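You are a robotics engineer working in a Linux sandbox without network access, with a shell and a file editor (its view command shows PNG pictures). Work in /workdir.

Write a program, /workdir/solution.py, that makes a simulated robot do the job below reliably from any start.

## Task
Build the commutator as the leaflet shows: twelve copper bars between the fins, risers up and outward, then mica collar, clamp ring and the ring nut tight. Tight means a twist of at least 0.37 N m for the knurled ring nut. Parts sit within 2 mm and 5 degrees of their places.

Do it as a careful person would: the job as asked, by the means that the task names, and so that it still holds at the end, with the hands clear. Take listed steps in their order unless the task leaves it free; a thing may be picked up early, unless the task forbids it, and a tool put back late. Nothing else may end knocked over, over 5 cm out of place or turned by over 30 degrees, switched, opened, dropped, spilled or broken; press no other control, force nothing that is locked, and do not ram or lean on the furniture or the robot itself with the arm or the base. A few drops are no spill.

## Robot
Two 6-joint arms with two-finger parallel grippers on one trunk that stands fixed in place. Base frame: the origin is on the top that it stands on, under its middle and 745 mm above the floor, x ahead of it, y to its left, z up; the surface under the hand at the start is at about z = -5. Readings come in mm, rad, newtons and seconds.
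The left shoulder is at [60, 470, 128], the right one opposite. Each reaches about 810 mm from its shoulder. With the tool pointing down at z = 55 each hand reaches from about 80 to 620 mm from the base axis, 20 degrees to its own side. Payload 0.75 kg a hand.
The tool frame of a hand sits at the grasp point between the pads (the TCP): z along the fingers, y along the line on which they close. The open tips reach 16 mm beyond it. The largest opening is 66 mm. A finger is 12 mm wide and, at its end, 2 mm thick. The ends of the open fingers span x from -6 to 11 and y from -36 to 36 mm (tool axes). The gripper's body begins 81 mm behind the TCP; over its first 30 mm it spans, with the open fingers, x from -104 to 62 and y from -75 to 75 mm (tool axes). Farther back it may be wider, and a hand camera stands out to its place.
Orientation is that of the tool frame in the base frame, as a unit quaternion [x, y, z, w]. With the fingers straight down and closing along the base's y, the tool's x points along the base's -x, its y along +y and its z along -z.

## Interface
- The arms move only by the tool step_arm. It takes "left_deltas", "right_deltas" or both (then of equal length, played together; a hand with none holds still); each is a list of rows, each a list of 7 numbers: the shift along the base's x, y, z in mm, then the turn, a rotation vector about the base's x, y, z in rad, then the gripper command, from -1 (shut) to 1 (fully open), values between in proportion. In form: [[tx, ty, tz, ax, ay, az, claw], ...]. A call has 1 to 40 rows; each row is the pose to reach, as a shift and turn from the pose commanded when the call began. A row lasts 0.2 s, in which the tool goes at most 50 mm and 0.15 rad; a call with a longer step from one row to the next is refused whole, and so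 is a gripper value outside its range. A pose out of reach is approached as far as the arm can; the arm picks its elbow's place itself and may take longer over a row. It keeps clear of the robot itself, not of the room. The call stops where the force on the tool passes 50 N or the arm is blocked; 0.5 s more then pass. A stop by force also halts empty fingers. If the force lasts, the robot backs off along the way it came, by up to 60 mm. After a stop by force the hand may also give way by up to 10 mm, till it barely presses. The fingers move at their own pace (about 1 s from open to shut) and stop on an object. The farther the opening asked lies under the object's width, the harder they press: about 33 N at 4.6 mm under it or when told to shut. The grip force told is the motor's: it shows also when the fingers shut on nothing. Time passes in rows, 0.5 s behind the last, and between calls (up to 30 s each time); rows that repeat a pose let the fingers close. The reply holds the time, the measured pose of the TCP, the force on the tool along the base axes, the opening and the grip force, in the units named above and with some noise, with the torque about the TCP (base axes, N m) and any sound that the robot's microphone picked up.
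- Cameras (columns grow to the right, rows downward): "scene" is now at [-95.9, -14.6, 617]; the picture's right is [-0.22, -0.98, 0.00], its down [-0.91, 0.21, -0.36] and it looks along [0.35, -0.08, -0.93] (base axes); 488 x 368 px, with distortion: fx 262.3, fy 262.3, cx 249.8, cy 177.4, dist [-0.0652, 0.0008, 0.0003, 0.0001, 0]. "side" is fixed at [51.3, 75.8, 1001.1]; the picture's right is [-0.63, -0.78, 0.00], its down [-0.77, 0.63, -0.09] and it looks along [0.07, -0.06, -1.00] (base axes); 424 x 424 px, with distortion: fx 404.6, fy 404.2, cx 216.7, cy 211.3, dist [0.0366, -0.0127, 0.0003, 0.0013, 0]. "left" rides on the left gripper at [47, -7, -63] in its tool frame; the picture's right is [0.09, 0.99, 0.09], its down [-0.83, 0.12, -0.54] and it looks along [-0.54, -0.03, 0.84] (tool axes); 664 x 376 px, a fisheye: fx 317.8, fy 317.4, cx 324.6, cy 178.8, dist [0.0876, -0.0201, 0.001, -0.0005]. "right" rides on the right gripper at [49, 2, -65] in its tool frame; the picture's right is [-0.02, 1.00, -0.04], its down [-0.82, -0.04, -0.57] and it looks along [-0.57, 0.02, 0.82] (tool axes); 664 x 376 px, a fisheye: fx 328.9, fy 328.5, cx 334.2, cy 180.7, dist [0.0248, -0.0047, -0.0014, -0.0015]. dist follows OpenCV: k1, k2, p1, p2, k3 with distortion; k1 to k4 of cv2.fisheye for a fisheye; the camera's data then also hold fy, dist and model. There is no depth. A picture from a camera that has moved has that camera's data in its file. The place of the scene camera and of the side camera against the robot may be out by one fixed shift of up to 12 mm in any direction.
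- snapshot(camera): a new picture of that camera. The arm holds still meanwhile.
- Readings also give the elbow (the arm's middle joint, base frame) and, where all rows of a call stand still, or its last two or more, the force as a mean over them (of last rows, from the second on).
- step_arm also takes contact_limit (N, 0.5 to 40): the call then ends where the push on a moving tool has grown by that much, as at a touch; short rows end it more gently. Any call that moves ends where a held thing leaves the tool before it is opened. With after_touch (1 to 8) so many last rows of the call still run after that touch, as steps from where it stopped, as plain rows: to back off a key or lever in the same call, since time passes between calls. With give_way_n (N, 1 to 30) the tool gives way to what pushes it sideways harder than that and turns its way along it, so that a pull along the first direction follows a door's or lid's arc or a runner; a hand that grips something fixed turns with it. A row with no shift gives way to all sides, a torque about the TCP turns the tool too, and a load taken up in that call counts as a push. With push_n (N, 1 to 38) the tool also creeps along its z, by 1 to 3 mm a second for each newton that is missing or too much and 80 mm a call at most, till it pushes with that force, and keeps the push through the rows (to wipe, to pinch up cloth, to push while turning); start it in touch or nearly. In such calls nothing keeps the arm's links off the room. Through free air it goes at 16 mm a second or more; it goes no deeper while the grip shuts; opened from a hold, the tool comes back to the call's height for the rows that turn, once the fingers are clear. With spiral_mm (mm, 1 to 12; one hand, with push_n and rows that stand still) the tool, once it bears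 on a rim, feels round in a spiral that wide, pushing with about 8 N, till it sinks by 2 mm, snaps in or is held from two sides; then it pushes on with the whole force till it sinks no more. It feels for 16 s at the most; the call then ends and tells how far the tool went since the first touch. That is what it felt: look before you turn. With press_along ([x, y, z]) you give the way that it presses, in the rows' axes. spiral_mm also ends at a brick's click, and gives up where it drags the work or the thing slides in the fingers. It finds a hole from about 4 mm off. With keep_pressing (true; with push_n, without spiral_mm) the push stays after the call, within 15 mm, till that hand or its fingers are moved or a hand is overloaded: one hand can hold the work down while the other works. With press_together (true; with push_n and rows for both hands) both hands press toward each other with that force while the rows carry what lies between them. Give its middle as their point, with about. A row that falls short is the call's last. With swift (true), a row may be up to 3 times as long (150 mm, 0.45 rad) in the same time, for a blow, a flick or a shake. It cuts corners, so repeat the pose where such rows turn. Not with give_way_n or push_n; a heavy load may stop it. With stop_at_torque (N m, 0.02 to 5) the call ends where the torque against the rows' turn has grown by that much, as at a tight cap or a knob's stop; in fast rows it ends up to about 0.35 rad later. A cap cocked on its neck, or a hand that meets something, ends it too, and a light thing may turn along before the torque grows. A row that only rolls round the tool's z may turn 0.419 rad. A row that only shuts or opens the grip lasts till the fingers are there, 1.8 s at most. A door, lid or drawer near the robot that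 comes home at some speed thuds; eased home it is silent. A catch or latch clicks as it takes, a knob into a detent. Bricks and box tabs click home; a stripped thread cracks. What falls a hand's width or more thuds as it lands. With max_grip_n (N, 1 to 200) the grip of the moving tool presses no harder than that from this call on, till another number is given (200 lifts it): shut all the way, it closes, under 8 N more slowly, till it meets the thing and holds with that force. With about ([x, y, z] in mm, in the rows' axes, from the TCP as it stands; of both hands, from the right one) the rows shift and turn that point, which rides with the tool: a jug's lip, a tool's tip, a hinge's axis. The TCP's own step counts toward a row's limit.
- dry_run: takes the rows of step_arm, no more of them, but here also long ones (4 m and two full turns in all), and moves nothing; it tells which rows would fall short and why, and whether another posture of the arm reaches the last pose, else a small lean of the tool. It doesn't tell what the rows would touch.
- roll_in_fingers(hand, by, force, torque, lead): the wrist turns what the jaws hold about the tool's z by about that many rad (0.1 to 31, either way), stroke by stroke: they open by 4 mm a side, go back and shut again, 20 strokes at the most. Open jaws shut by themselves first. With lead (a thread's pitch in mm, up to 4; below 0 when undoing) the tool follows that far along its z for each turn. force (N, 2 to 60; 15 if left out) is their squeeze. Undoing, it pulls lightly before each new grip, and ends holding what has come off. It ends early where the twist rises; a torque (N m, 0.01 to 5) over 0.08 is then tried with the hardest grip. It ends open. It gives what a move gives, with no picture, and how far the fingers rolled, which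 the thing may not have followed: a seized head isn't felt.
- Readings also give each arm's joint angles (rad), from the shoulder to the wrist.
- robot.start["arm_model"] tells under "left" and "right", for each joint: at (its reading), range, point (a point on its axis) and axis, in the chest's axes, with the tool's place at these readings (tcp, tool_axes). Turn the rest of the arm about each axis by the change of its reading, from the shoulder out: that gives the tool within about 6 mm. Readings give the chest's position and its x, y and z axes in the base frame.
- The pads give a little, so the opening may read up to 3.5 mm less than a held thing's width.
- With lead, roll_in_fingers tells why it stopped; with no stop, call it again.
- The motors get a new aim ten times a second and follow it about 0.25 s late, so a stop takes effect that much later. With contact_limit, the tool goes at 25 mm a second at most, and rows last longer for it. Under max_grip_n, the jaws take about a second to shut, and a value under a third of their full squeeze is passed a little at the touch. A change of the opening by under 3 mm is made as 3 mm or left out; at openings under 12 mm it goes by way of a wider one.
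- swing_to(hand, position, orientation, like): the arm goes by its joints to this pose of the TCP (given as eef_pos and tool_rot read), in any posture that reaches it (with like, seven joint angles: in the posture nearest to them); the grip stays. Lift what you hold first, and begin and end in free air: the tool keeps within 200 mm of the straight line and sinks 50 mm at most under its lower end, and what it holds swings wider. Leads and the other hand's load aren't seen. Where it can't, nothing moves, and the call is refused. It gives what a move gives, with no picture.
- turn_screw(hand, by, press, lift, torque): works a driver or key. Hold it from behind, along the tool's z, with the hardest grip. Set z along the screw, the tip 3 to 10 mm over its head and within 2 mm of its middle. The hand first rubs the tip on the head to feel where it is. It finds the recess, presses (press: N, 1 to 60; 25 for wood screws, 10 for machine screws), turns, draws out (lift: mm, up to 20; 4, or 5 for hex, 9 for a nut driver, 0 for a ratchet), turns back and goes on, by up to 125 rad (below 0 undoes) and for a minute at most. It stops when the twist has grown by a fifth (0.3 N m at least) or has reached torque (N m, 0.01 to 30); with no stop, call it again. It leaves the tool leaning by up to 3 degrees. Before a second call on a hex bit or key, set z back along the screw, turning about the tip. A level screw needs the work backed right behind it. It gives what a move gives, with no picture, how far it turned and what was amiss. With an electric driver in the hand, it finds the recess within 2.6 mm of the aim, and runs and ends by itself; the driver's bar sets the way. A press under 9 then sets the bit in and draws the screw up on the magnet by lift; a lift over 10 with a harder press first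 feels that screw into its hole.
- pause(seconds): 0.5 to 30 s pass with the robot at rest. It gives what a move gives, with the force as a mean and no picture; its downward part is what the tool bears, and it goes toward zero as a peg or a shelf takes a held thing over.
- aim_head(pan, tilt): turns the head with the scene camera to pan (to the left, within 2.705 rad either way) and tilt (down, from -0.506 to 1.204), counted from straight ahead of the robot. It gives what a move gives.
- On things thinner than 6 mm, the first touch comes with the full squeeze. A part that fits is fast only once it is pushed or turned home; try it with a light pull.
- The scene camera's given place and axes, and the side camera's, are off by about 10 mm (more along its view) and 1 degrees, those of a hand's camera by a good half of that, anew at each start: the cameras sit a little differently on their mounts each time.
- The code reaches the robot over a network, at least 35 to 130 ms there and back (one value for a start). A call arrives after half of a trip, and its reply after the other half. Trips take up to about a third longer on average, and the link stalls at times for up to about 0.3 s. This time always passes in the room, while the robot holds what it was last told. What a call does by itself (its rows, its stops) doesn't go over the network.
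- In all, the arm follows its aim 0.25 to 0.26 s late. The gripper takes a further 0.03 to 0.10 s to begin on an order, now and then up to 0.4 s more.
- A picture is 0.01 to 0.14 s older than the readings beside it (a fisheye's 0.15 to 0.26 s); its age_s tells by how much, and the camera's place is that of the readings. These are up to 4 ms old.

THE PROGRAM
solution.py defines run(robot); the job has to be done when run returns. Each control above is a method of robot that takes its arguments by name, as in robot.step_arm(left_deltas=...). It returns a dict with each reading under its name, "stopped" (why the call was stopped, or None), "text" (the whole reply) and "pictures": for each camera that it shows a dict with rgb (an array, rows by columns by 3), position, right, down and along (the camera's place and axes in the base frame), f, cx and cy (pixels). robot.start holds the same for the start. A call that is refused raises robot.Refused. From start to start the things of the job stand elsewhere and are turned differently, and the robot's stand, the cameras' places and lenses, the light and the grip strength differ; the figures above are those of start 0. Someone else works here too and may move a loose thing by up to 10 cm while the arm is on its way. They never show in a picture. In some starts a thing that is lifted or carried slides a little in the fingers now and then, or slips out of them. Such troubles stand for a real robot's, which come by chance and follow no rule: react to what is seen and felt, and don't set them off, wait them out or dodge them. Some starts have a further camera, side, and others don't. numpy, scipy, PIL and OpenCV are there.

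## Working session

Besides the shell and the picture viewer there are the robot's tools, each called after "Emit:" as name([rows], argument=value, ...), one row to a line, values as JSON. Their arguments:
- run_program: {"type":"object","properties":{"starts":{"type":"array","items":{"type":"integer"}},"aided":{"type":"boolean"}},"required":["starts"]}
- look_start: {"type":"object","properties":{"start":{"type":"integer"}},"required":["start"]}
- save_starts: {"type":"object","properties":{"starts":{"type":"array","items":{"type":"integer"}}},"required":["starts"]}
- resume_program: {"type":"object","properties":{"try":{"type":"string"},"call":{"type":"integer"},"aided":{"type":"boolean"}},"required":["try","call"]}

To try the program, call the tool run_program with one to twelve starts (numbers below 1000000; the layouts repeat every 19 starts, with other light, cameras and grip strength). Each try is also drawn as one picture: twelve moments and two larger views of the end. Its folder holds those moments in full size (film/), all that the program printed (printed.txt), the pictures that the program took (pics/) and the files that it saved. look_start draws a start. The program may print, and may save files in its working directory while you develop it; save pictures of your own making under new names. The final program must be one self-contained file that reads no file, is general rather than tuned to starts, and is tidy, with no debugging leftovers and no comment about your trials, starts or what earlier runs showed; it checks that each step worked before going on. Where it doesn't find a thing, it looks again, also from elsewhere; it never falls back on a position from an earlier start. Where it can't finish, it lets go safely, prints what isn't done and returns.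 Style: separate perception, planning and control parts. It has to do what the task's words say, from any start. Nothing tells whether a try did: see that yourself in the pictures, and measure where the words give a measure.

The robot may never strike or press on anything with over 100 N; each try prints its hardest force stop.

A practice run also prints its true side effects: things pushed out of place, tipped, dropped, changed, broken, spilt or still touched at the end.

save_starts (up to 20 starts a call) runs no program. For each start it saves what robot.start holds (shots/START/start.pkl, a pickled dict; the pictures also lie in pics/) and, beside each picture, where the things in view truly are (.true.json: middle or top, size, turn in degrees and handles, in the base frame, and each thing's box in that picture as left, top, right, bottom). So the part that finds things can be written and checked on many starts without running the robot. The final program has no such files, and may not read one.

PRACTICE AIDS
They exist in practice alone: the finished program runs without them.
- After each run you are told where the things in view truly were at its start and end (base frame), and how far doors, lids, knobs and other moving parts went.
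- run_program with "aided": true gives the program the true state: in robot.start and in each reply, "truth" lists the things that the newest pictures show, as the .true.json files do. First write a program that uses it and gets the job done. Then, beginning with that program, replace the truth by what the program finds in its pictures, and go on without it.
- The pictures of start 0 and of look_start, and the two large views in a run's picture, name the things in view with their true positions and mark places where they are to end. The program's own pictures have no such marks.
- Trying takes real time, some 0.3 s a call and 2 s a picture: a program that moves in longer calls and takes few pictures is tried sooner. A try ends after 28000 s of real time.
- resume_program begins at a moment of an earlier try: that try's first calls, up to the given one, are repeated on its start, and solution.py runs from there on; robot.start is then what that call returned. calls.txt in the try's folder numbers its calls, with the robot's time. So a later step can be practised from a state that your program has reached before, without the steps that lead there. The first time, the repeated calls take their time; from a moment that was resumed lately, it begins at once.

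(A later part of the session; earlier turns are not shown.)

```bash
cd /workdir && ls && wc -l src/*.py && cat dev/mk.sh && cat src/i_plan.py
```

```text
__pycache__
dev
pics
runs
shots
solution.py
src
src_ctx3
src_ctx5a
start0
tmp
   94 src/a_geometry.py
  106 src/b_shapes.py
  202 src/c_parts.py
  212 src/d_fit.py
  124 src/e_look.py
   75 src/f_calibration.py
  182 src/g_scene.py
   80 src/h_arm_model.py
  242 src/i_plan.py
  153 src/k_control.py
  210 src/l_hands.py
  202 src/m_builder.py
 1882 total
#!/bin/bash
# mk.sh [experiment] -> solution.py with dev hooks ; mk.sh final -> clean
cd /workdir
if [ "$1" = final ]; then cat src/*.py > solution.py; else cat src/*.py $@ dev/hook.py > solution.py; fi
python -m py_compile solution.py && wc -l solution.py
# ======================================================================================
# Planning: grips, and which arm takes what where
# ======================================================================================


def width(kind, scale):
    """Across the usual grip. A bar is held between its step and its riser's end."""
    return scale * (Bar.RISER - Bar.STEP if kind is Bar else 2 * kind.NECK)


def pinch(x, z, facing, tilt):
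    """The tool in a part's frame, with the pads at (x, 0, z). At a facing of 0 degrees they close along y."""
    return shift(x, 0, z) @ turn(Z, facing * DEG) @ turn(Y, tilt * DEG) @ DOWN @ shift(*-Fingers.PAD)


def grips(kind, scale, tilt):
    """The grips in which a part can be fitted."""
    if kind is Bar:
        clear_of_step = scale * Bar.HEIGHT - 4.5 + 5 * abs(np.sin(tilt * DEG))
        return [pinch(scale * (Bar.STEP + Bar.RISER) / 2, clear_of_step, facing, tilt) for facing in (-90, 90)]
    return [pinch(0, scale * kind.HEIGHT - (4 if kind is Nut else 8), 0, tilt)]


def holds(kind, scale):
    """(width, grip) for all the ways to pick up a part that has fallen over."""
    found = [(width(kind, scale), grip) for tilt in range(-45, 46, 15) for grip in grips(kind, scale, tilt)]
    if kind is not Bar:
        wall, middle = scale * (kind.RADIUS - kind.BORE), scale * (kind.RADIUS + kind.BORE) / 2
        return found + [(wall, pinch(middle, 4, facing, tilt)) for facing in (-90, 90) for tilt in (150, 180, 210)]
    across, deep = 2 * scale * Bar.HALF_WIDTH, 1 - scale * Bar.INNER
    for facing, side, tilt in itertools.product((0, 180), (-1, 1), (20, 45, 65, 85, 105, 130, 160)):
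        found += [(across, pinch(-2, z, facing, side * tilt)) for z in (12, 22, scale * Bar.HEIGHT - 7)]
        if tilt > 80:
            found += [(deep, pinch(1 - deep / 2, z, facing + 90, side * tilt) @ shift(z=-2)) for z in (12, 22)]
    return found


def spins(kind):
    """The turns that make no difference to this kind of part."""
    return [turn(Z, angle) for angle in np.arange(1 if kind is Bar else 16) * np.pi / 8]


def slant(tool):
    """How far the tool is from pointing down."""
    return lean(tool @ DOWN)


class Plan:
    """The arm takes the part, turned by spin, with the grip, and brings it to the seat if there is one.

    A part that is held from above can be stood upright; one that is held from below can be handed over.
    """

    def __init__(self, arm, part, spin, grip, wide, spare=16.0):
        self.arm, self.part, self.spin, self.grip = arm, part, spin, grip
        self.width, self.opening = wide, min(wide + spare, Fingers.OPEN)
        self.seat, self.cost = None, 0.0
        self.pinched = apply(grip, Fingers.PAD)
        high = self.pinched[2] > part.kind.middle()[2]
        self.from_above, self.from_below = high and slant(grip) < 55 * DEG, not high and slant(grip) > 95 * DEG

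    @property
    def pick(self):
        return self.part.place @ self.spin @ self.grip

    def close_at(self, tool):
        """Notes the grip that comes of closing the fingers at this pose, which centres the part between them."""
        grip = inverse(self.part.place @ self.spin) @ tool
        self.grip = grip @ shift(y=apply(inverse(grip), self.pinched)[1])


def cheapest(plans):
    return min(plans, key=lambda plan: plan.cost)


class Planner:
    EASY, DETOUR, AWKWARD, IMPOSSIBLE = 4.0, 6.0, 15.0, 1e4
    MAST, MAST_BERTH = 30.0, 180.0
    FAR_SIDE = 440.0
    ELBOW_ROOM = 40.0
    TOURS = (((350, 370, 90, 15), (290, 220, 45, 0), (290, 280, -90, 0), (260, 190, -90, 15), (290, 160, -45, 0),
              (290, 70, 90, 0), (230, 160, 90, 15), (110, 190, 135, 15), (110, 160, 220, 0)),
             ((260, 310, 90, 15), (230, 250, 90, 15), (110, 160, 180, 0), (170, 250, 45, 15), (140, 130, -45, 15),
              (290, 70, -45, 0), (350, 100, -90, 15), (290, 280, -45, 0), (320, 220, 0, 0)))

    def __init__(self, arms, head):
        self.arms, self.mast = arms, unit(np.array(head))
        self.tried = np.zeros((0, 4, 4))

    def nearest(self, point):
        return min(self.arms, key=lambda arm: length(point - arm.linkage.shoulder))

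    def strain(self, arm, tool, opening, scene=None, without=None, rise=70.0):
        """How awkward a pose is, with a rise from there: near the arm's limits, or close to the things round it.

        The room is only known to be free over the robot's own stand, so the elbow keeps within that.
        """
        joints, raised = arm.joints_for(tool), shift(z=rise) @ tool
        slack = min(arm.linkage.slack(tool), arm.linkage.slack(raised))
        spare = np.minimum(joints - arm.linkage.limits[:, 0], arm.linkage.limits[:, 1] - joints).min()
        if slack < 6 or spare < 0.15:
            return self.IMPOSSIBLE
        hand = apply(tool, Fingers.bulk(opening))
        ground, gaps = scene.clearances(hand, without) if scene else (np.inf, np.zeros(0))
        if ground < -4 or gaps.min(initial=0) < 0:
            return self.IMPOSSIBLE
        from_mast = length(np.cross(hand, self.mast)).min() - self.MAST
        elbow_room = self.ELBOW_ROOM - arm.linkage.overhang(arm.joints_for(raised))
        margins = np.r_[slack / 30, spare / 0.4, from_mast / 25, elbow_room / 30, ground / 6, gaps / 6]
        return (5 * (np.minimum(margins - 1, 0) ** 2).sum() + (max(hand[:, 0].max() - self.FAR_SIDE, 0) / 100) ** 2
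                + 0.02 * joints[5] ** 2)

    # ------------------------------------------------------------------------------ where to look from

    @staticmethod
    def lookout(arm, x, y, yaw=90, tilt=0):
        """A high pose on the arm's own side; at a yaw of 90 degrees its camera looks toward the other side."""
        return shift(x, y * arm.outward, 200) @ turn(Z, -arm.outward * yaw * DEG) @ DOWN @ turn(Y, tilt * DEG)

    def parking(self, arm):
        return self.lookout(arm, 340, 370)

    def survey(self, arm, count):
        """Poses from which the hand's camera sees the arm's half of the table; others each second time."""
        return [self.lookout(arm, *stop) for stop in self.TOURS[count % 2]]

    @staticmethod
    def facing(arm, point):
        """A level frame at the point whose x leads away from the arm's shoulder."""
        way = point - arm.linkage.shoulder
        return shift(*point) @ turn(Z, np.arctan2(way[1], way[0]))

    def hub_views(self, arm, hub):
        over = self.facing(arm, hub[:3, 3] + 120 * Z) @ turn(Y, -18 * DEG)
        return [over @ turn(X, side * DEG) @ turn(Z, roll * DEG) @ shift(-15) @ DOWN
                for roll, side in ((0, 0), (-100, 15), (100, -15))]

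    def close_views(self, arm, point, scene):
        """Up to four poses from which the hand's camera sees a point from different sides."""
        aim, views = apply(arm.mount, [0, -30, 200]), []
        for roll in (-135, -45, 45, 135):
            options = [self.facing(arm, point + height * Z) @ turn(Z, (roll + more) * DEG) @ DOWN @ shift(*-aim)
                       for height in (0, 30) for more in (0, -25, 25)]
            views += [view for view in options if self.strain(arm, view, Fingers.OPEN, scene, rise=0) < self.EASY][:1]
        return views

    # ------------------------------------------------------------------------------ what to do next

    def priced(self, plan, scene, extra):
        """A pick that has been tried before, and is still called for, costs more."""
        repeats = np.all(np.abs(self.tried - plan.pick) < [0.15, 0.15, 0.15, 6], axis=(1, 2)).sum()
        plan.cost = extra + 6 * repeats + self.strain(plan.arm, plan.pick, plan.opening, scene, plan.part)
        return plan

    def note(self, plan):
        self.tried = np.concatenate([self.tried, [plan.pick]])

    def choose(self, scene, kind, busy):
        """The next plan for a kind of part. One that has fallen goes first, unless the others are in its way."""
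        rescues = [self.rescue(scene, part) for part in scene.parts(kind) if part.fallen]
        standing = [part for part in scene.parts(kind) if not part.fallen]
        if rescues and (cheapest(rescues).cost < self.AWKWARD or not standing):
            return cheapest(rescues)
        best = min(self.pairing(scene, kind, standing),
                   key=lambda plan: (scene.in_rack(plan.part), plan.cost + 20 * (plan.arm is not busy)))
        return best if best.cost < self.IMPOSSIBLE else self.rescue(scene, best.part)

    def pairing(self, scene, kind, parts):
        """A plan for each of the parts, such that all of them together are as easy as can be."""
        seats, wide, options = scene.seats(kind), width(kind, scene.scale), {}
        ways = [((tilt / 25) ** 2, grip) for tilt in (0, -15, 15, -30, 30) for grip in grips(kind, scene.scale, tilt)]
        for arm, (cost, grip) in itertools.product(self.arms, ways):
            picks = [cheapest(self.priced(Plan(arm, part, spin, grip, wide), scene, cost) for spin in spins(kind))
                     for part in parts]
            puts = [min(((self.strain(arm, seat @ spin @ grip, picks[0].opening), seat @ spin) for spin in spins(kind)),
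                        key=lambda put: put[0]) for seat in seats]
            for (i, pick), (j, (strain, seat)) in itertools.product(enumerate(picks), enumerate(puts)):
                plan, start = copy.copy(pick), pick.part.middle
                plan.seat = seat
                plan.cost += strain + (length(seat[:3, 3] - start) + length(start - arm.linkage.shoulder)) / 100
                options[i, j] = cheapest([plan, options.get((i, j), plan)])
        costs = [[options[i, j].cost for j in range(len(seats))] for i in range(len(parts))]
        return [options[pair] for pair in zip(*linear_sum_assignment(costs))]

    def rescue(self, scene, part):
        """The easiest way to pick up a part that has fallen over, if only to lay it down in a better place."""
        plans = []
        for arm, (wide, grip), spin, spare in itertools.product(self.arms, holds(part.kind, scene.scale),
                                                                spins(part.kind), (15, 8)):
            plan = Plan(arm, part, spin, grip, wide, spare)
            plan.cost = self.IMPOSSIBLE
            if slant(plan.pick) < 55 * DEG:
                far = length(part.middle - arm.linkage.shoulder)
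                self.priced(plan, scene, (slant(plan.pick) / (22 * DEG)) ** 2 + (15 - spare) / 4 + far / 400)
            if plan.cost < self.IMPOSSIBLE and not plan.from_above:
                plan.cost += self.handover(scene, plan).cost if plan.from_below else self.DETOUR
            plans.append(plan)
        return cheapest(plans)

    def handover(self, scene, plan):
        """The other arm's plan to take over the part in the air, where both hands lean toward each other alike."""
        kind, taker = plan.part.kind, next(arm for arm in self.arms if arm is not plan.arm)
        options = []
        for grip in grips(kind, scene.scale, 0):
            across = unit(plan.grip[:3, 2] - grip[:3, 2])
            down = grip[:3, 2] if kind is Bar else -grip[:3, 0]
            attitude = Rotation.align_vectors([taker.outward * Y, -Z], [across, down], [100, 1])[0].as_matrix()
            part = Part(kind, pose(attitude, [280, 0, scene.table + 250]) @ shift(*-kind.middle()))
            options.append(self.priced(Plan(taker, part, np.eye(4), grip, width(kind, scene.scale)), None,
                                       self.strain(plan.arm, part.place @ plan.grip, plan.opening)))
        return cheapest(options)

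    def clearing(self, scene, plan):
        """Where to set a held part down: on free table near the hub, and upright if its grip allows it."""
        attitude = np.eye(4) if plan.from_above else pose((plan.part.place @ plan.spin)[:3, :3])
        resting = shift(z=-apply(attitude, scene.shapes[plan.part.kind].points)[:, 2].min()) @ attitude
        spots, obstacles = grid((X, 140, 20), (Y, 360, 20)) + [300, 0, scene.table], scene.obstacles()
        room = (length(spots[:, None, :2] - obstacles[:, :2]) - obstacles[:, 2]).min(1)
        costs = (np.minimum(room - 55, 0) / 6) ** 2 + length(spots - scene.hub[:3, 3]) / 100
        for arm in (plan.arm, self.nearest(scene.hub[:3, 3])):
            costs += [(min(arm.linkage.slack(shift(*spot + 130 * Z) @ DOWN) - 35, 0) / 5) ** 2 for spot in spots]
        options = [(costs[k], shift(*spots[k]) @ turn(Z, yaw * DEG) @ resting)
                   for k in costs.argsort()[:20] for yaw in range(0, 360, 30)]
        return min(options, key=lambda option: option[0] + self.strain(plan.arm, option[1] @ plan.grip, plan.opening, scene))[1]

    def route(self, start, goal, obstacles, hang, radius):
        """Waypoints up, across and down. hang and radius: the room that the hand's load needs under the tool."""
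        ends = np.array([start[:2, 3], goal[:2, 3]])
        wide = ends * np.maximum(self.MAST_BERTH / length(ends), 1)[:, None]
        corners = [ends[0], *wide, ends[1]]
        track = np.vstack([np.linspace(a, b, 30) for a, b in zip(corners, corners[1:])])
        aside = (length(track[:, None] - obstacles[:, :2]) - obstacles[:, 2]).min(0)
        tilt = max(slant(start), slant(goal))
        droop = Fingers.BODY_RADIUS * np.sin(tilt) - Fingers.BODY_BACK * np.cos(tilt)
        clear = max(obstacles[aside < radius, 3].max(initial=0) + hang,
                    obstacles[aside < 1.5 * Fingers.BODY_RADIUS, 3].max(initial=0) + droop + 10)
        points = [pose(frame[:3, :3], [*corner, max(clear, frame[2, 3])])
                  for frame, corner in zip((start, start, goal, goal), corners)]
        points = [start, *points, goal]
        return [b for a, b in zip(points, points[1:]) if length(difference(a, b)) > 0.01] or [goal]
```

```bash
cd /workdir && cat src/m_builder.py
```

```text
class Builder:
    """Runs the job step by step, and checks each step."""

    STEPS, SETBACKS, REPEATS = 70, 16, 4
    TIGHT, AMPLY_TIGHT = 0.45, 0.6

    def __init__(self, robot):
        self.hands = Hands(robot)
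        self.scout = Scout(self.hands)
        self.drags = []
        self.tight = False

    @property
    def arm(self):
        return self.hands.arm

    @property
    def scene(self):
        return self.hands.scene

    # ------------------------------------------------------------------------------ fitting a part

    def as_seen(self, look, seat, kind, place):
        """The seat as this look shows the hub, past a part at place."""
        scene = self.scene
        hub = look.find(scene.shapes[Hub], scene.hub, [2, 2, 2, 0.01, 0.01, 0.01],
                        scene.things()[1:] + [(scene.shapes[kind], place)])
        return hub.place @ inverse(scene.hub) @ seat if hub.score > Fit.SOUND and hub.sight > 60 else seat

    def insert_bar(self, plan):
        """Lowers the bar a little outside its slot, wedges it in between the fins and pushes it down."""
        arm, tip = self.arm, turn(Y, DEG)
        above = plan.seat @ shift(8, 0, Bar.HEIGHT * self.scene.scale + 9)
        self.hands.travel(above @ plan.grip, plan.grip[2, 3] + 9, Bar.RADIUS + 8)
        for _ in range(3):
            look = self.hands.see_held()
            seat = self.as_seen(look, plan.seat, Bar, look.tool @ inverse(plan.grip))
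            arm.settle(seat @ shift(8, 0, 41) @ plan.grip, within=1.2)
            if arm.move(seat @ shift(8, 0, 20) @ tip @ plan.grip, step=6, touching=True)[2] > -5:
                arm.move(seat @ shift(-3, 0, 20) @ tip @ plan.grip, step=4, touching=True)
                arm.move(seat @ shift(-2, 0, 9) @ tip @ plan.grip, seat @ shift(z=-4) @ plan.grip, step=4, touching=True)
                if (inverse(seat) @ arm.tool @ inverse(plan.grip))[2, 3] < 1.5:
                    return self.hands.release(8)
            arm.move(shift(z=20) @ arm.tool, above @ plan.grip, step=8)
        raise Trouble("a bar does not go into its slot")

    def slip_on(self, plan):
        """Lowers a round part over the shaft as far as it goes."""
        arm, kind, k = self.arm, plan.part.kind, self.scene.scale
        top = k * (Hub.SHAFT_TOP - kind.SEAT)
        bottom = top - 10 * k if kind is Nut else 0
        self.hands.travel(plan.seat @ shift(z=top + 15) @ plan.grip, plan.grip[2, 3] + 15, kind.RADIUS + 15)
        for _ in range(3):
            arm.settle(plan.seat @ shift(z=top + 8) @ plan.grip)
            self.hands.see_held()
            arm.settle(plan.seat @ shift(z=top + 4) @ plan.grip, within=1.0, tries=5)
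            if all(arm.move(plan.seat @ shift(z=z) @ plan.grip, step=4, touching=True)[2] > -6.5
                   for z in (top - 8, (top + bottom) / 2 - 6, bottom - 4)):
                return self.hands.release(12)
        raise Trouble(f"the {kind.NAME} does not go over the shaft")

    def inspect(self, plan):
        """Counts a part as fitted once a look shows it in its seat."""
        scene, kind = self.scene, plan.part.kind
        scene.lost = Part(kind, plan.seat).middle
        self.arm.opening = 50 if kind is Bar else Fingers.OPEN
        for height, yaw in ((55, 0), (75, 40)):
            view = shift(z=height) @ plan.seat @ plan.grip
            self.arm.move(view @ turn(Z, -yaw * DEG * np.sign(self.arm.joints[5])), step=20)
            look = self.hands.look()
            seat = self.as_seen(look, plan.seat, kind, plan.seat)
            fit = look.find(scene.shapes[kind], seat @ shift(z=6 * (kind is Nut)),
                            [2, 2, 4, 0.03, 0.03, 0.03 if kind is Bar else 0.001], scene.things())
            if fit.score > Fit.SOUND and Part(kind, fit.place).sits_on(seat):
                scene.fitted.append(Part(kind, plan.seat))
                scene.lost = None
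                return
        raise Trouble(f"a {kind.NAME} is not in its seat")

    def fit(self, kind):
        """Fits one more part of this kind, or stands up one that has fallen over."""
        plan = self.hands.planner.choose(self.scene, kind, self.arm)
        if plan.cost >= Planner.IMPOSSIBLE:
            self.hands.forget(plan.part, f"a {kind.NAME} is out of reach")
        self.hands.take(plan)
        if plan.seat is None:
            if plan.from_below:
                self.hands.hand_over()
            self.hands.set_down()
        else:
            (self.insert_bar if kind is Bar else self.slip_on)(plan)
            self.inspect(plan)

    # ------------------------------------------------------------------------------ the nut

    def over_nut(self, height, wind):
        """Opens the hand over the nut with the wrist wound back. Returns the nut's height and the pose to grip it."""
        scene, seat = self.scene, self.scene.fitted[-1].place
        grip = pinch(0, Nut.HEIGHT * scene.scale - 2, 0, 0)
        grip = turn(Z, self.arm.joints_for(seat @ grip)[5] + wind) @ grip
        self.arm.opening = width(Nut, scene.scale) + 13
        for above in (16, 40):
            self.hands.travel(seat @ shift(z=height + above) @ grip, hang=0)
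            fit = self.hands.look().find(scene.shapes[Nut], seat @ shift(z=height), [2, 2, 3, 0.03, 0.03, 0.001],
                                         scene.things()[:1])
            if fit.score > Fit.FAINT:
                return fit.place[2, 3] - seat[2, 3], pose(seat[:3, :3], fit.place[:3, 3]) @ grip
        scene.lost = scene.fitted.pop().middle
        raise Trouble("the ring nut is not on the shaft")

    def stroke(self, step):
        """Turns the nut as far as the wrist goes. Returns the most twist on it, beyond that of turning freely."""
        arm = self.arm
        with contextlib.suppress(Trouble):
            arm.roll(Arm.ROLL - 0.3 - arm.joints[5], Nut.PITCH, step, stop_at_torque=0.35)
            self.drags.append(arm.torque[2])
            return 0.0
        drag, most = np.median(self.drags[:3] or [0.2]), 0.0
        for _ in range(24):
            arm.roll(DEG, Nut.PITCH)
            rise = arm.torque[2] - drag - most
            most += max(rise, 0)
            if most > self.AMPLY_TIGHT or (most > self.TIGHT and rise < 0.02) or (most > 0 and rise < -0.2):
                break
        return most

    def tighten(self):
        over = shift(z=70) @ self.scene.fitted[-1].place @ DOWN
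        arm = self.hands.planner.nearest(over[:3, 3])
        self.hands.use(arm)
        self.hands.travel(over @ turn(Z, -arm.joints_for(over)[5]))
        height = 6.0
        for count in range(10):
            height, grip = self.over_nut(height, Arm.ROLL - count % 3 * 10 * DEG)
            arm.settle(grip, within=1.2, tries=4)
            arm.grip(0)
            arm.relax()
            on_nut = -4 < arm.gap - width(Nut, self.scene.scale) < 1
            twist = self.stroke(0.1 if height > 3 else 0.05) if on_nut else 0.0
            arm.grip(min(arm.gap + 13, Fingers.OPEN))
            if twist > self.TIGHT:
                break
        else:
            raise Trouble("the fingers cannot get the ring nut tight")
        if self.over_nut(height, -arm.joints[5])[0] > 3:
            raise Trouble("the ring nut is tight above its seat")
        self.tight = True

    # ------------------------------------------------------------------------------ the whole job

    def step(self):
        if self.scene is None:
            self.hands.scene = self.scout.explore()
        kind = next(filter(self.scene.seats, KINDS), None)
        if kind is None:
            self.tighten()
        elif self.scene.lost is not None or not self.scene.parts(kind):
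            self.scout.seek(self.scene, kind)
        else:
            self.fit(kind)

    def build(self):
        """Works until the job is done or setbacks keep coming; returns what stood in the way if it is not done."""
        setbacks, steps = [], iter(range(self.STEPS))
        while True:
            try:
                if setbacks:
                    self.hands.free()
                for _ in steps:
                    self.step()
                    if self.tight:
                        return None
                return "the work makes no headway"
            except Trouble as trouble:
                setbacks.append(str(trouble))
                if len(setbacks) > self.SETBACKS or setbacks.count(setbacks[-1]) > self.REPEATS:
                    return setbacks[-1]

    def leave(self):
        """Lets go of everything and takes both hands clear of the work."""
        for _ in range(3):
            with contextlib.suppress(Trouble):
                self.hands.free()
                return self.hands.park()

    def undone(self):
        if self.scene is None:
            return "no part is fitted"
        missing = [f"{len(self.scene.seats(kind))} x {kind.NAME} not fitted" for kind in KINDS if self.scene.seats(kind)]
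        return ", ".join(missing + ["ring nut not made tight in its seat"])


def run(robot):
    builder = Builder(robot)
    try:
        obstacle = builder.build()
    finally:
        builder.leave()
    if obstacle:
        print(f"Not done: {builder.undone()} ({obstacle}).")
    else:
        print("Done: twelve bars, the collar and the clamp ring are fitted, and the ring nut is tight.")
```

```bash
cd /workdir && cat src/l_hands.py src/k_control.py
```

```text
class Hands:
    """Moves one arm at a time, and takes, hands over and lets go of parts."""

    WEIGHTS = {Bar: 1.1, Collar: 0.3, ClampRing: 2.7, Nut: 1.2}

    def __init__(self, robot):
        self.arms = [Arm(robot, side) for side in ("left", "right")]
        self.planner = Planner(self.arms, robot.start["pictures"]["scene"]["position"])
        self.scene = self.held = None

    def in_turn(self):
        return sorted(self.arms, key=lambda arm: arm is not self.arm)

    def look(self):
        return Look(self.arm.picture(), self.arm)

    def travel(self, goal, hang=40.0, radius=50.0):
        obstacles = self.scene.obstacles() if self.scene else np.zeros((0, 4))
        self.arm.move(*self.planner.route(self.arm.tool, goal, obstacles, hang, radius))

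    def park(self, but=None):
        for arm in self.in_turn():
            parking = self.planner.parking(arm)
            if arm is not but and length(difference(parking, arm.tool)) > 20:
                self.arm = arm
                self.travel(parking)

    def use(self, arm):
        self.park(but=arm)
        self.arm = arm

    def sight(self, part, doubt, tilt):
        """Looks at a part again before the fingers come close to it."""
        kind, things = part.kind, self.scene.things(part)
        if self.held:
            things = [(Fingers.solid(self.held.arm.gap), part.place @ self.held.grip)]
        spin = 0.02 * doubt if kind is Bar else 0.001
        fit = self.look().find(self.scene.resting[kind], part.place, [doubt] * 3 + [tilt, tilt, spin], things)
        if fit.score < Fit.FAINT:
            self.forget(part, f"a {kind.NAME} is not where it was seen")
        part.place = fit.place

    def forget(self, part, reason):
        """Gives up on a part until it has been found anew."""
        if part in self.scene.loose:
            self.scene.loose.remove(part)
            self.scene.lost = part.middle
        raise Trouble(reason)

    def grasp(self, plan, doubt=6.0, tilt=0.025):
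        arm, part, name = self.arm, plan.part, plan.part.kind.NAME
        arm.opening = 36 if part.kind is Bar else Fingers.OPEN
        self.travel(plan.pick @ shift(z=-2 * doubt - (23 if part.kind is Bar else 48)))
        self.sight(part, doubt, tilt)
        arm.opening = plan.opening
        arm.settle(plan.pick @ shift(z=-16))
        self.sight(part, 2, tilt)
        if arm.move(plan.pick, step=20, touching=True)[:3] @ plan.pick[:3, 2] > 5:
            self.forget(part, f"something keeps the fingers from a {name}")
        arm.settle(plan.pick, tries=2)
        arm.grip(0)
        if abs(arm.gap + 1 - plan.width) > 3:
            self.forget(part, f"the grip missed a {name}")
        plan.close_at(arm.tool)
        self.held, arm.load = plan, self.WEIGHTS[part.kind]

    def take(self, plan):
        self.use(plan.arm)
        self.planner.note(plan)
        self.grasp(plan)
        self.scene.loose.remove(plan.part)
        self.arm.move(shift(z=22) @ self.arm.tool, step=8)

    def release(self, spare):
        """Stops pressing, opens the fingers by so much and draws them back."""
        arm = self.arm
        if self.held and self.held.arm is arm:
            self.held = None
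        arm.load = 0.0
        arm.relax()
        arm.grip(min(arm.gap + spare, Fingers.OPEN))
        arm.move(arm.tool @ shift(z=-22), step=8)

    def see_held(self):
        """Sees how the part lies in the fingers, where it may have slid or swung. Returns the look."""
        plan, look = self.held, self.look()
        kind, pads = plan.part.kind, shift(*Fingers.PAD)
        doubt = [1.5, 3, 3, 0.08, 0.03, 0.03] if kind is Bar else [3, 3, 3, 0.06, 0.06, 0.001]
        for angle in (0, -10, 10, -20, 20):
            expected = look.tool @ pads @ turn(Y, angle * DEG) @ inverse(plan.grip @ pads)
            fit = look.find(self.scene.shapes[kind], expected, doubt)
            if fit.score > Fit.SOUND:
                plan.grip = inverse(fit.place) @ look.tool
                break
        return look

    def carry(self, place):
        """Brings the held part to a pose, high enough for it to turn over on the way."""
        self.travel(place @ self.held.grip, 85, 70)

    def hand_over(self):
        """Lets the other hand take the held part in its usual grip."""
        giver, taking = self.arm, self.planner.handover(self.scene, self.held)
        self.carry(taking.part.place)
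        giver.settle(taking.part.place @ self.held.grip, within=3)
        taking.part.place = giver.tool @ inverse(self.held.grip)
        self.arm = taking.arm
        self.grasp(taking, 10, 0.08)
        self.arm = giver
        self.release(12)
        giver.move(giver.tool @ shift(z=-60))
        self.use(taking.arm)

    def set_down(self):
        arm, plan = self.arm, self.held
        place = self.planner.clearing(self.scene, plan)
        self.carry(shift(z=20) @ place)
        self.see_held()
        arm.settle(shift(z=12) @ place @ plan.grip)
        arm.move(shift(z=-7) @ place @ plan.grip, step=3, touching=True)
        part = Part(plan.part.kind, pose(place[:3, :3], (arm.tool @ inverse(plan.grip))[:3, 3]))
        self.release(12)
        self.scene.loose.append(part)

    def free(self):
        """After a setback: draws back an empty hand, and sets down what is still held."""
        if self.held and self.held.arm.gap < Arm.EMPTY:
            self.scene.lost = self.scene.landing(self.held.arm.tool[:2, 3])
            self.held.arm.load, self.held = 0.0, None
        if not self.held or self.held.arm is not self.arm:
            self.release(8)
        if self.held:
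            self.use(self.held.arm)
            self.set_down()


class Scout:
    """Takes the hands' cameras round to find things."""

    def __init__(self, hands):
        self.hands, self.planner = hands, hands.planner
        self.surveys = itertools.count()

    def visit(self, arm, poses):
        self.hands.use(arm)
        looks = []
        for lookout in poses:
            self.hands.travel(lookout)
            if arm.opening < Fingers.OPEN:
                arm.grip(Fingers.OPEN)
            looks.append(self.hands.look())
        return looks

    def survey(self):
        count = next(self.surveys)
        return [look for arm in self.hands.in_turn() for look in self.visit(arm, self.planner.survey(arm, count))]

    def find_fingers(self, arm, calibration):
        for yaw in (0, -60, 60):
            arm.move(self.planner.parking(arm) @ turn(Z, yaw * DEG))
            if calibration.see_fingers(arm, View(arm.picture())):
                return
        raise Trouble(f"the {arm.side} camera does not show its fingers")

    def explore(self):
        """Finds the hub, calibrates both hands on it, and returns the scene with the parts."""
        calibration = Calibration(self.hands.arms)
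        for arm in self.hands.arms:
            arm.opening = Fingers.OPEN
            self.find_fingers(arm, calibration)
        looks = self.survey()
        if not calibration.spot_hub(looks):
            raise Trouble("the hub is not to be seen")
        for arm in self.hands.in_turn():
            views = self.visit(arm, self.planner.hub_views(arm, calibration.hub))
            if not sum(calibration.see_hub(look, 10) for look in views):
                raise Trouble(f"the {arm.side} camera does not show the hub")
        scene = Scene(calibration.hub, calibration.scale)
        scene.search(looks)
        return scene

    def examine(self, scene, kind, points):
        """Looks closely round each point that is within reach, and yields what is most like the part there."""
        for point in points:
            arm = self.planner.nearest(point)
            views = self.planner.close_views(arm, point, scene)
            if len(views) > 1:
                looks = self.visit(arm, views)
                closer = [spot for spot in scene.suspects(kind, looks, point) if length(spot - point) < 35]
                yield from (scene.identify(kind, looks, spot) for spot in closer[:1] + [point])

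    def seek(self, scene, kind):
        """Finds a missing part: first among all that stands upright, then wherever something like it shows."""
        near = Part(kind, scene.seats(kind)[0]).middle if scene.lost is None else scene.lost
        looks = self.survey()
        scene.search(looks)
        scene.loose = [part for part in scene.loose if part.kind is not kind or length(part.middle - near) > 20]
        scene.lost = None
        if scene.lacks(kind):
            points, best = scene.suspects(kind, looks, near), Part(kind, None, 0.0)
            for part in itertools.islice(self.examine(scene, kind, points[:3] + [near] + points[3:]), 14):
                best = max(best, part, key=lambda candidate: candidate.score)
                if best.score > Fit.SURE:
                    break
            if best.score < Fit.SOUND:
                raise Trouble(f"a {kind.NAME} is not to be found")
            scene.add(best)


# ======================================================================================
# Control
# ======================================================================================


class Trouble(Exception):
    """A step did not work."""


class Lag:
    """Learns how far beyond its goal a soft arm must be aimed, for friction, its weight and its load.

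    The gains: an offset of the aim (6), each joint's friction (6), the shoulder's friction under
    weight (1), the weight that each joint is short of bearing (6), and the share of the load (1).
    """

    COMPLIANCE = np.array([1.3, 0.5, 0.33, 1.5, 1.4, 4.0]) * DEG
    SCATTER = np.array([0.55] * 3 + [0.13 * DEG] * 3)
    DRIFT = np.r_[[0.7] * 3, [0.12 * DEG] * 3, np.zeros(14)]

    def __init__(self, linkage):
        self.linkage = linkage
        self.gains = np.r_[np.zeros(6), np.array([0.25, 0.35, 0.45, 0.12, 0.22, 0.35, 0.8]) * DEG, np.full(6, 5.0), 1]
        self.doubt = np.diag(np.r_[np.zeros(6), np.full(6, 0.1 * DEG), 0.3 * DEG, np.full(6, 1.5), 0.25] ** 2)
        self.restart()

    def restart(self):
        self.gains[:6] = self.doubt[:6] = self.doubt[:, :6] = 0
        self.doubt += np.diag((4 * self.DRIFT) ** 2)

    def effects(self, joints, directions, load):
        """The tool's pose, its Jacobian, and its twist for a unit of each gain."""
        tool, points, axes = self.linkage.chain(joints)
        jacobian = np.c_[np.cross(axes, tool[:3, 3] - points), axes].T
        levers = np.cross(axes, apply(tool, 0.6 * self.linkage.wrist) - points)[:, 2] / 1000
        offset = np.eye(6)
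        offset[3:, 3:] = tool[:3, :3]
        friction, sag = jacobian * directions, jacobian * self.COMPLIANCE
        return tool, jacobian, np.c_[offset, friction, friction[:, 1] * abs(levers[1]), sag * levers,
                                     sag @ jacobian[2] * load / 1000]

    def aim(self, joints, directions, load):
        tool, _, effects = self.effects(joints, directions, load)
        return moved(tool, effects @ self.gains)

    def learn(self, joints, directions, load, reached):
        tool, jacobian, effects = self.effects(joints, directions, load)
        idle = jacobian * (1 - np.abs(directions)) * 0.5 * DEG
        spread = self.doubt @ effects.T
        gain = spread @ np.linalg.inv(effects @ spread + np.diag(self.SCATTER ** 2) + idle @ idle.T)
        self.gains += gain @ difference(tool, reached)
        doubt = self.doubt - gain @ spread.T
        self.doubt = (doubt + doubt.T) / 2

    def travel(self, angle):
        self.doubt += np.diag(self.DRIFT ** 2) * (0.05 + min(angle, 2))


class Arm:
    """Moves one arm to true poses: the readings corrected by the joints' calibrated offsets."""

    ROWS = 22
    ROLL = 2.6
    EMPTY = 4.0
    SINKING_STEP, HELD_UP = 12.0, 12.0

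    def __init__(self, robot, side):
        self.robot, self.side = robot, side
        chest = pose(np.transpose(robot.start["chest axes"]), robot.start["chest position"])
        self.linkage = Linkage(robot.start["arm_model"][side], chest)
        self.outward = np.sign(self.linkage.shoulder[1])
        self.lag = Lag(self.linkage)
        self.offsets, self.mount = np.zeros(6), None
        self.load = 0.0
        self.read(robot.start)
        self.opening = self.gap
        self.command = self.lag.aim(self.joints, np.zeros(6), self.load)

    def read(self, reply):
        self.reading = pose(Rotation.from_quat(reply[self.side + "_tool_rot"]).as_matrix(), reply[self.side + "_eef_pos"])
        self.joints = self.linkage.solve(self.reading)
        self.gap = reply[self.side + "_finger_gap"]
        self.torque = np.array(reply[self.side + "_torque"])

    @property
    def tool(self):
        return self.linkage.forward(self.joints + self.offsets)

    def joints_for(self, tool):
        return self.linkage.solve(tool) - self.offsets

    def play(self, aims, **options):
        """Sends the aims as rows; raises Trouble where the robot stops short of them."""
        claw = float(np.clip(2 * self.opening / Fingers.OPEN - 1, -1, 1))
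        for part in np.array_split(np.array(aims), (len(aims) - 1) // self.ROWS + 1):
            rows = [difference(aim, self.command).tolist() + [claw] for aim in part]
            try:
                reply = self.robot.step_arm(**{self.side + "_deltas": rows}, **options)
            except self.robot.Refused as refusal:
                raise Trouble(refusal) from refusal
            self.read(reply)
            if reply["stopped"] or "out of reach" in reply["text"]:
                self.lag.restart()
                self.command = self.lag.aim(self.joints, np.zeros(6), self.load)
                raise Trouble(reply["stopped"] or "a pose is out of reach")
            self.command = part[-1]
            if self.load and self.gap < self.EMPTY:
                raise Trouble("a part has slipped out of the fingers")

    def move(self, *goals, step=40.0, touching=False):
        """Goes through the goals in straight lines. Returns the twist that is left to the last one."""
        path = [self.joints]
        for start, goal in zip((self.tool, *goals), goals):
            sinking = goal[2, 3] < start[2, 3] - 10
            path += self.linkage.line(path[-1], self.joints_for(goal), min(step, self.SINKING_STEP) if sinking else step, 0.12)
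        directions = np.clip(np.diff(path, axis=0) / (0.03 * DEG), -1, 1)
        aims = [self.lag.aim(joints, way, self.load) for joints, way in zip(path[1:], directions)]
        self.play(aims + aims[-1:] * 2)
        self.lag.travel(length(path[-1] - path[0]))
        left = difference(goals[-1], self.tool)
        if not touching:
            if length(left[:3]) > self.HELD_UP:
                raise Trouble(f"something holds up the {self.side} hand")
            self.lag.learn(path[-1], directions[-1], self.load, self.reading)
        return left

    def settle(self, goal, within=1.5, tries=3):
        """Moves through free air until the tool has come to rest close to the goal."""
        for _ in range(tries):
            left = difference(goal, self.tool)
            if length(left[:3]) > within or length(left[3:]) > within * DEG:
                self.move(goal, step=20)

    def relax(self):
        """Stops pushing on what the hand touches."""
        self.play([self.lag.aim(self.joints, np.zeros(6), self.load)] * 2)

    def roll(self, angle, pitch, step=0.04, **options):
        """Turns what the pads hold about its axis, following its thread."""
        count = int(abs(angle) / step) + 1
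        pads = self.command @ shift(*Fingers.PAD)
        aims = [pads @ turn(Z, part) @ shift(*Z * pitch * part / (2 * np.pi) - Fingers.PAD)
                for part in angle * np.arange(1, count + 1) / count]
        self.play(aims + aims[-1:] * 2, **options)

    def picture(self):
        return self.robot.snapshot(camera=self.side)["pictures"][self.side]

    def grip(self, opening):
        self.opening = opening
        self.play([self.command] * 6)
```

```bash
cd /workdir && cat src/g_scene.py src/h_arm_model.py
```

```text
# ======================================================================================
# Perception: what stands where
# ======================================================================================


class Part:
    def __init__(self, kind, place, score=1.0):
        self.kind, self.place, self.score = kind, place, score

    @property
    def middle(self):
        return apply(self.place, self.kind.middle())

    @property
    def fallen(self):
        return lean(self.place) > 12 * DEG

    def sits_on(self, seat):
        """The nut counts as soon as it rests on its thread."""
        off = inverse(seat) @ self.place
        return (length(off[:2, 3]) < 3 and abs(off[2, 3]) < (12 if self.kind is Nut else 4.5) and lean(off) < 6 * DEG
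                and (self.kind is not Bar or abs(heading(off)) < 8 * DEG))


class Scene:
    """The hub with what is fitted to it, the loose parts where they were last seen, and where one was lost."""

    TILES = grid((X, 330, Look.TILE), (Y, 540, Look.TILE)) + [270, 0, 0]

    def __init__(self, hub, scale):
        self.hub, self.scale = hub, scale
        self.table = hub[2, 3] + Hub.TABLE * scale
        self.shapes = {kind: kind.shape().scaled(scale) for kind in (Hub, *KINDS)}
        self.resting = {**self.shapes, Bar: Bar.shape(Bar.POCKET).scaled(scale)}
        self.loose, self.fitted = [], []
        self.racks = np.zeros((0, 4))
        self.lost = None

    def seats(self, kind):
        """The free places for a kind of part."""
        if kind is Bar:
            seats = [self.hub @ turn(Z, 2 * np.pi * k / Hub.SLOTS) @ shift(Hub.SEAT * self.scale) for k in range(Hub.SLOTS)]
        else:
            seats = [self.hub @ shift(z=kind.SEAT * self.scale)]
        taken = [part.place for part in self.fitted if part.kind is kind]
        return [seat for seat in seats if all(length(seat[:2, 3] - place[:2, 3]) > 10 for place in taken)]

    def parts(self, kind):
        return [part for part in self.loose if part.kind is kind]

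    def lacks(self, kind):
        return len(self.parts(kind)) < len(self.seats(kind))

    def in_rack(self, part):
        return part.kind is Bar and part.place[2, 3] > self.table + Bar.POCKET_FLOOR / 2

    def things(self, without=None):
        """The hub and the parts as (shape, pose) pairs."""
        parts = [Part(Hub, self.hub)] + self.fitted + self.loose
        return [(self.shapes[part.kind], part.place) for part in parts if part is not without]

    def obstacles(self):
        """Upright cylinders round everything: x, y, radius and top."""
        k = self.scale
        rows = [[*self.hub[:2, 3], radius * k, self.hub[2, 3] + top * k] for radius, top in
                ((1.3 * Hub.PLATE, Hub.PLATE_TOP), (Hub.CUP_OUT, Hub.FIN_TOP), (Hub.SHAFT, Hub.SHAFT_TOP))]
        for part in self.fitted + self.loose:
            points = apply(part.place, self.shapes[part.kind].points)
            rows.append([*part.middle[:2], length(points[:, :2] - part.middle[:2]).max(), points[:, 2].max()])
        return np.vstack([rows, self.racks])

    def clearances(self, points, without=None):
        """How far the points keep from the table with its racks, and from each thing."""
        racks = np.maximum(length(points[:, None, :2] - self.racks[:, :2]) - self.racks[:, 2],
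                           points[:, 2:] - self.racks[:, 3])
        gaps = [shape.clearance(apply(inverse(place), points)).min() for shape, place in self.things(without)]
        return racks.min(initial=points[:, 2].min() - self.table), np.array(gaps)

    # ------------------------------------------------------------------------------ parts that stand upright

    def candidates(self, kind, looks, attitudes, height):
        """Places at that height over the table where one of the looks shows something like the part."""
        shape, count = self.resting[kind], len(self.seats(kind))
        tiles = self.TILES + Z * (self.table + height)
        body = (grid((X, 10, 10), (Y, 10, 10))[:, None] + kind.body()[::3]).reshape(-1, 3)
        found = []
        for look in looks:
            likely = look.shows(tiles[:, None] + shape.points[::10], 0.4)
            likely &= look.share(look.colours[kind.COLOUR], tiles[:, None] + body) > 0.03
            likely &= (length(tiles - self.hub[:3, 3]) > 70) | (height > Hub.FIN_TOP)
            found += distinct(look.scan(shape, attitudes, tiles[likely]), 20)[:count + 2]
        return [place for _, place in distinct(found, 15, 20 * X)[:3 * count + 3]]

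    def judged(self, kind, place, looks, tilt=0.02):
        """The part at about that place, scored by its edges and colour in the nearest looks."""
        shape = self.resting[kind]
        looks = [look for look in looks if look.shows(apply(place, shape.points)[None], 0.7)[0]]
        looks = sorted(looks, key=lambda look: look.distance(place[:3, 3]))[:4]
        if not looks:
            return Part(kind, place, 0.0)
        fits = [look.find(shape, place, [2, 2, 2, tilt, tilt, 0.1 if kind is Bar else 0.001]) for look in looks]
        colour = np.mean([look.share(look.colours[kind.COLOUR], apply(fit.place, kind.body())[None])
                          for look, fit in zip(looks, fits)])
        score = sum(fit.score for fit in fits) / (len(fits) + 0.2) * min(1, 0.5 + colour)
        return Part(kind, pose(fits[0].place[:3, :3], np.mean([fit.place[:3, 3] for fit in fits], axis=0)), score)

    def search(self, looks):
        """Replaces the loose parts by those that the looks show standing in the racks and on the table."""
        found = []
        for kind in filter(self.seats, KINDS):
            attitudes = [turn(Z, angle) for angle in np.arange(24 if kind is Bar else 1) * 15 * DEG]
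            places = self.candidates(kind, looks, attitudes, Bar.POCKET_FLOOR if kind is Bar else 0)
            found += [self.judged(kind, place, looks) for place in places]
        self.loose = []
        for part in sorted(found, key=lambda part: -part.score):
            apart = all(length(part.place[:2, 3] - other.place[:2, 3]) > 0.8 * (part.kind.RADIUS + other.kind.RADIUS)
                        for other in self.loose)
            if self.lacks(part.kind) and apart and part.score > Fit.SOUND:
                self.loose.append(Part(part.kind, upright(part.place), part.score))
        self.note_racks()

    def note_racks(self):
        """The racks lie round the bars' feet and between them."""
        feet = [apply(part.place, X * Bar.INNER / 2)[:2] for part in filter(self.in_rack, self.loose)]
        top = self.table + (Bar.POCKET + Bar.POCKET_FLOOR) * self.scale
        self.racks = np.vstack([self.racks] + [[*(a + b) / 2, Bar.RACK_MARGIN * self.scale, top] for a, b in
                                               itertools.combinations_with_replacement(feet, 2) if length(a - b) < 90])

    # ------------------------------------------------------------------------------ parts that have fallen

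    def landing(self, spot):
        """About where a part first lands that falls over this spot of the table."""
        obstacles = self.obstacles()
        under = length(obstacles[:, :2] - spot) < obstacles[:, 2] - Hub.SHAFT
        return np.r_[spot, obstacles[under, 3].max(initial=self.table) + 15]

    def stray_copper(self, looks):
        """(score, point) where the looks agree on copper that belongs to no known bar."""
        points = grid((X, 330, 8), (Y, 540, 8), (Z, 40, 10)) + [270, 0, self.table + 50]
        bars = [(self.resting[Bar], part.place) for part in self.fitted + self.loose if part.kind is Bar]
        votes, voters = sum(np.array(look.votes(Bar.COLOUR, points, bars)) for look in looks)
        heat, found = votes / (voters + 1), []
        while heat.max() > 0.3 and len(found) < 12:
            away = length(points - points[heat.argmax()])
            found.append((heat.max(), np.average(points, 0, np.maximum(heat - 0.7 * heat.max(), 0) * (away < 35))))
            heat[away < 40] = 0
        return found

    def stray_rings(self, kind, looks):
        """(score, point) where the looks show something like a round part, either way up and at any height."""
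        attitudes = [np.eye(4), shift(z=kind.HEIGHT * self.scale) @ turn(X, np.pi)]
        parts = [self.judged(kind, place, looks, 0.15) for height in (0, 14, 66)
                 for place in self.candidates(kind, looks, attitudes, height)]
        found = [(2 * part.score, shift(*part.middle)) for part in parts
                 if all(length(part.middle - other.middle) > 20 for other in self.loose)]
        return [(score, frame[:3, 3]) for score, frame in distinct(found, 25)]

    def suspects(self, kind, looks, near):
        """Points where a missing part may lie, the likeliest first."""
        found = self.stray_copper(looks) if kind is Bar else self.stray_rings(kind, looks)
        return [point for _, point in sorted(found, key=lambda suspect: length(suspect[1] - near) / 1000 - suspect[0])]

    def identify(self, kind, looks, point):
        """The part as close looks show it at about that point, however it lies. One that is known scores nothing."""
        places = [shift(*point) @ attitude @ shift(*-kind.middle()) for attitude in all_attitudes(12 if kind is Bar else 1)]
        things = [thing for thing in self.things() if length(thing[1][:3, 3] - point) < 120]
        doubt = np.array([4, 4, 4, 0.15, 0.15, 0.25 if kind is Bar else 0.001])
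        fit = tumble(looks, self.shapes[kind], places, doubt, things)
        part = Part(kind, fit.frame, fit.score)
        if kind is Nut and lean(part.place) > np.pi / 2:
            part.place = part.place @ shift(z=Nut.HEIGHT * self.scale) @ turn(X, np.pi)
        part.score *= all(length(part.middle - other.middle) > 10 for other in self.loose)
        return part

    def add(self, part):
        seats = [seat for seat in self.seats(part.kind) if part.sits_on(seat)]
        if seats:
            self.fitted.append(Part(part.kind, seats[0]))
        else:
            self.loose.append(part)


# ======================================================================================
# Planning: the arms' kinematics
# ======================================================================================


class Linkage:
    """A six-joint arm with a spherical wrist, built from the robot's own arm model.

    The last joint is counted about the tool's z for both arms.
    """

    JOINTS = [0, 1, 3, 4, 5, 6]

    def __init__(self, model, chest):
        self.rest = np.array(model["at"])[self.JOINTS]
        self.limits = np.array(model["range"])[self.JOINTS]
        self.points = apply(chest, model["point"])[self.JOINTS]
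        self.axes = unit(np.array(model["axis"])[self.JOINTS] @ chest[:3, :3].T)
        self.tool = chest @ pose(Rotation.from_matrix(np.transpose(model["tool_axes"])).as_matrix(), model["tcp"])
        if self.axes[5] @ self.tool[:3, 2] < 0:
            self.axes[5], self.rest[5], self.limits[5] = -self.axes[5], -self.rest[5], -self.limits[5, ::-1]
        self.shoulder, elbow, wrist = self.points[[1, 2, 4]]
        self.upper, self.fore = elbow - self.shoulder, wrist - elbow
        self.wrist = apply(inverse(self.tool), wrist)

    def chain(self, joints):
        """The tool's pose, and a point and the axis of each joint."""
        frame, points, axes = np.eye(4), [], []
        for point, axis, angle in zip(self.points, self.axes, joints - self.rest):
            points.append(apply(frame, point))
            axes.append(frame[:3, :3] @ axis)
            spin = rotation(axis * angle)
            frame = frame @ pose(spin, point - spin @ point)
        return frame @ self.tool, np.array(points), np.array(axes)

    def forward(self, joints):
        return self.chain(joints)[0]

    def slack(self, tool):
        """By how much the arm is short of being stretched at this pose."""
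        return length(self.upper) + length(self.fore) - length(apply(tool, self.wrist) - self.shoulder)

    def overhang(self, joints):
        """How far the elbow stands out sideways beyond the shoulder, away from the robot's middle."""
        return (self.chain(joints)[1][2] - self.shoulder)[1] * np.sign(self.shoulder[1])

    def solve(self, tool):
        """Joint angles for a pose, elbow up and wrist bent as at rest. The limits are not checked."""
        a, turns = self.axes, np.zeros(6)
        way = apply(tool, self.wrist) - self.shoulder
        turns[0] = swing(a[0], self.upper + self.fore, way)
        bend = (way @ way - self.upper @ self.upper - self.fore @ self.fore) / (2 * length(self.upper) * length(self.fore))
        at_rest = swing(a[2], self.upper, self.fore)
        turns[2] = np.sign(at_rest) * np.arccos(np.clip(bend, -1, 1)) - at_rest
        frame = rotation(a[0] * turns[0])
        turns[1] = swing(a[1], self.upper + rotation(a[2] * turns[2]) @ self.fore, frame.T @ way)
        frame = frame @ rotation(a[1] * turns[1]) @ rotation(a[2] * turns[2])
        wrist = frame.T @ tool[:3, :3] @ self.tool[:3, :3].T
        at_rest = swing(a[4], a[3], a[5])
        turns[4] = np.sign(at_rest) * np.arccos(np.clip(a[3] @ wrist @ a[5], -1, 1)) - at_rest
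        turns[3] = swing(a[3], rotation(a[4] * turns[4]) @ a[5], wrist @ a[5])
        turns[5] = swing(a[5], a[4], rotation(a[4] * -turns[4]) @ rotation(a[3] * -turns[3]) @ wrist @ a[4])
        return wrapped(self.rest + turns)

    def line(self, start, end, step, turn_step):
        """Joint angles along a straight line of the tool, rolling it within the wrist's range."""
        first, last = self.forward(start), self.forward(end)
        tilt = np.cross(first[:3, 2], last[:3, 2])
        tilt = unit(tilt) * np.arctan2(length(tilt), first[:3, 2] @ last[:3, 2])
        way = np.r_[last[:3, 3] - first[:3, 3], tilt]
        spin = length(tilt) + np.abs(end - start)[[0, 3, 5]].sum()
        count = int(1.5 * max(length(way[:3]) / step, spin / turn_step)) + 1
        times = np.arange(1, count) / count
        path = []
        for share in times ** 2 * (3 - 2 * times):
            path.append(self.solve(moved(first, way * share)))
            path[-1][5] = start[5] + (end[5] - start[5]) * share
        return path + [end]
```

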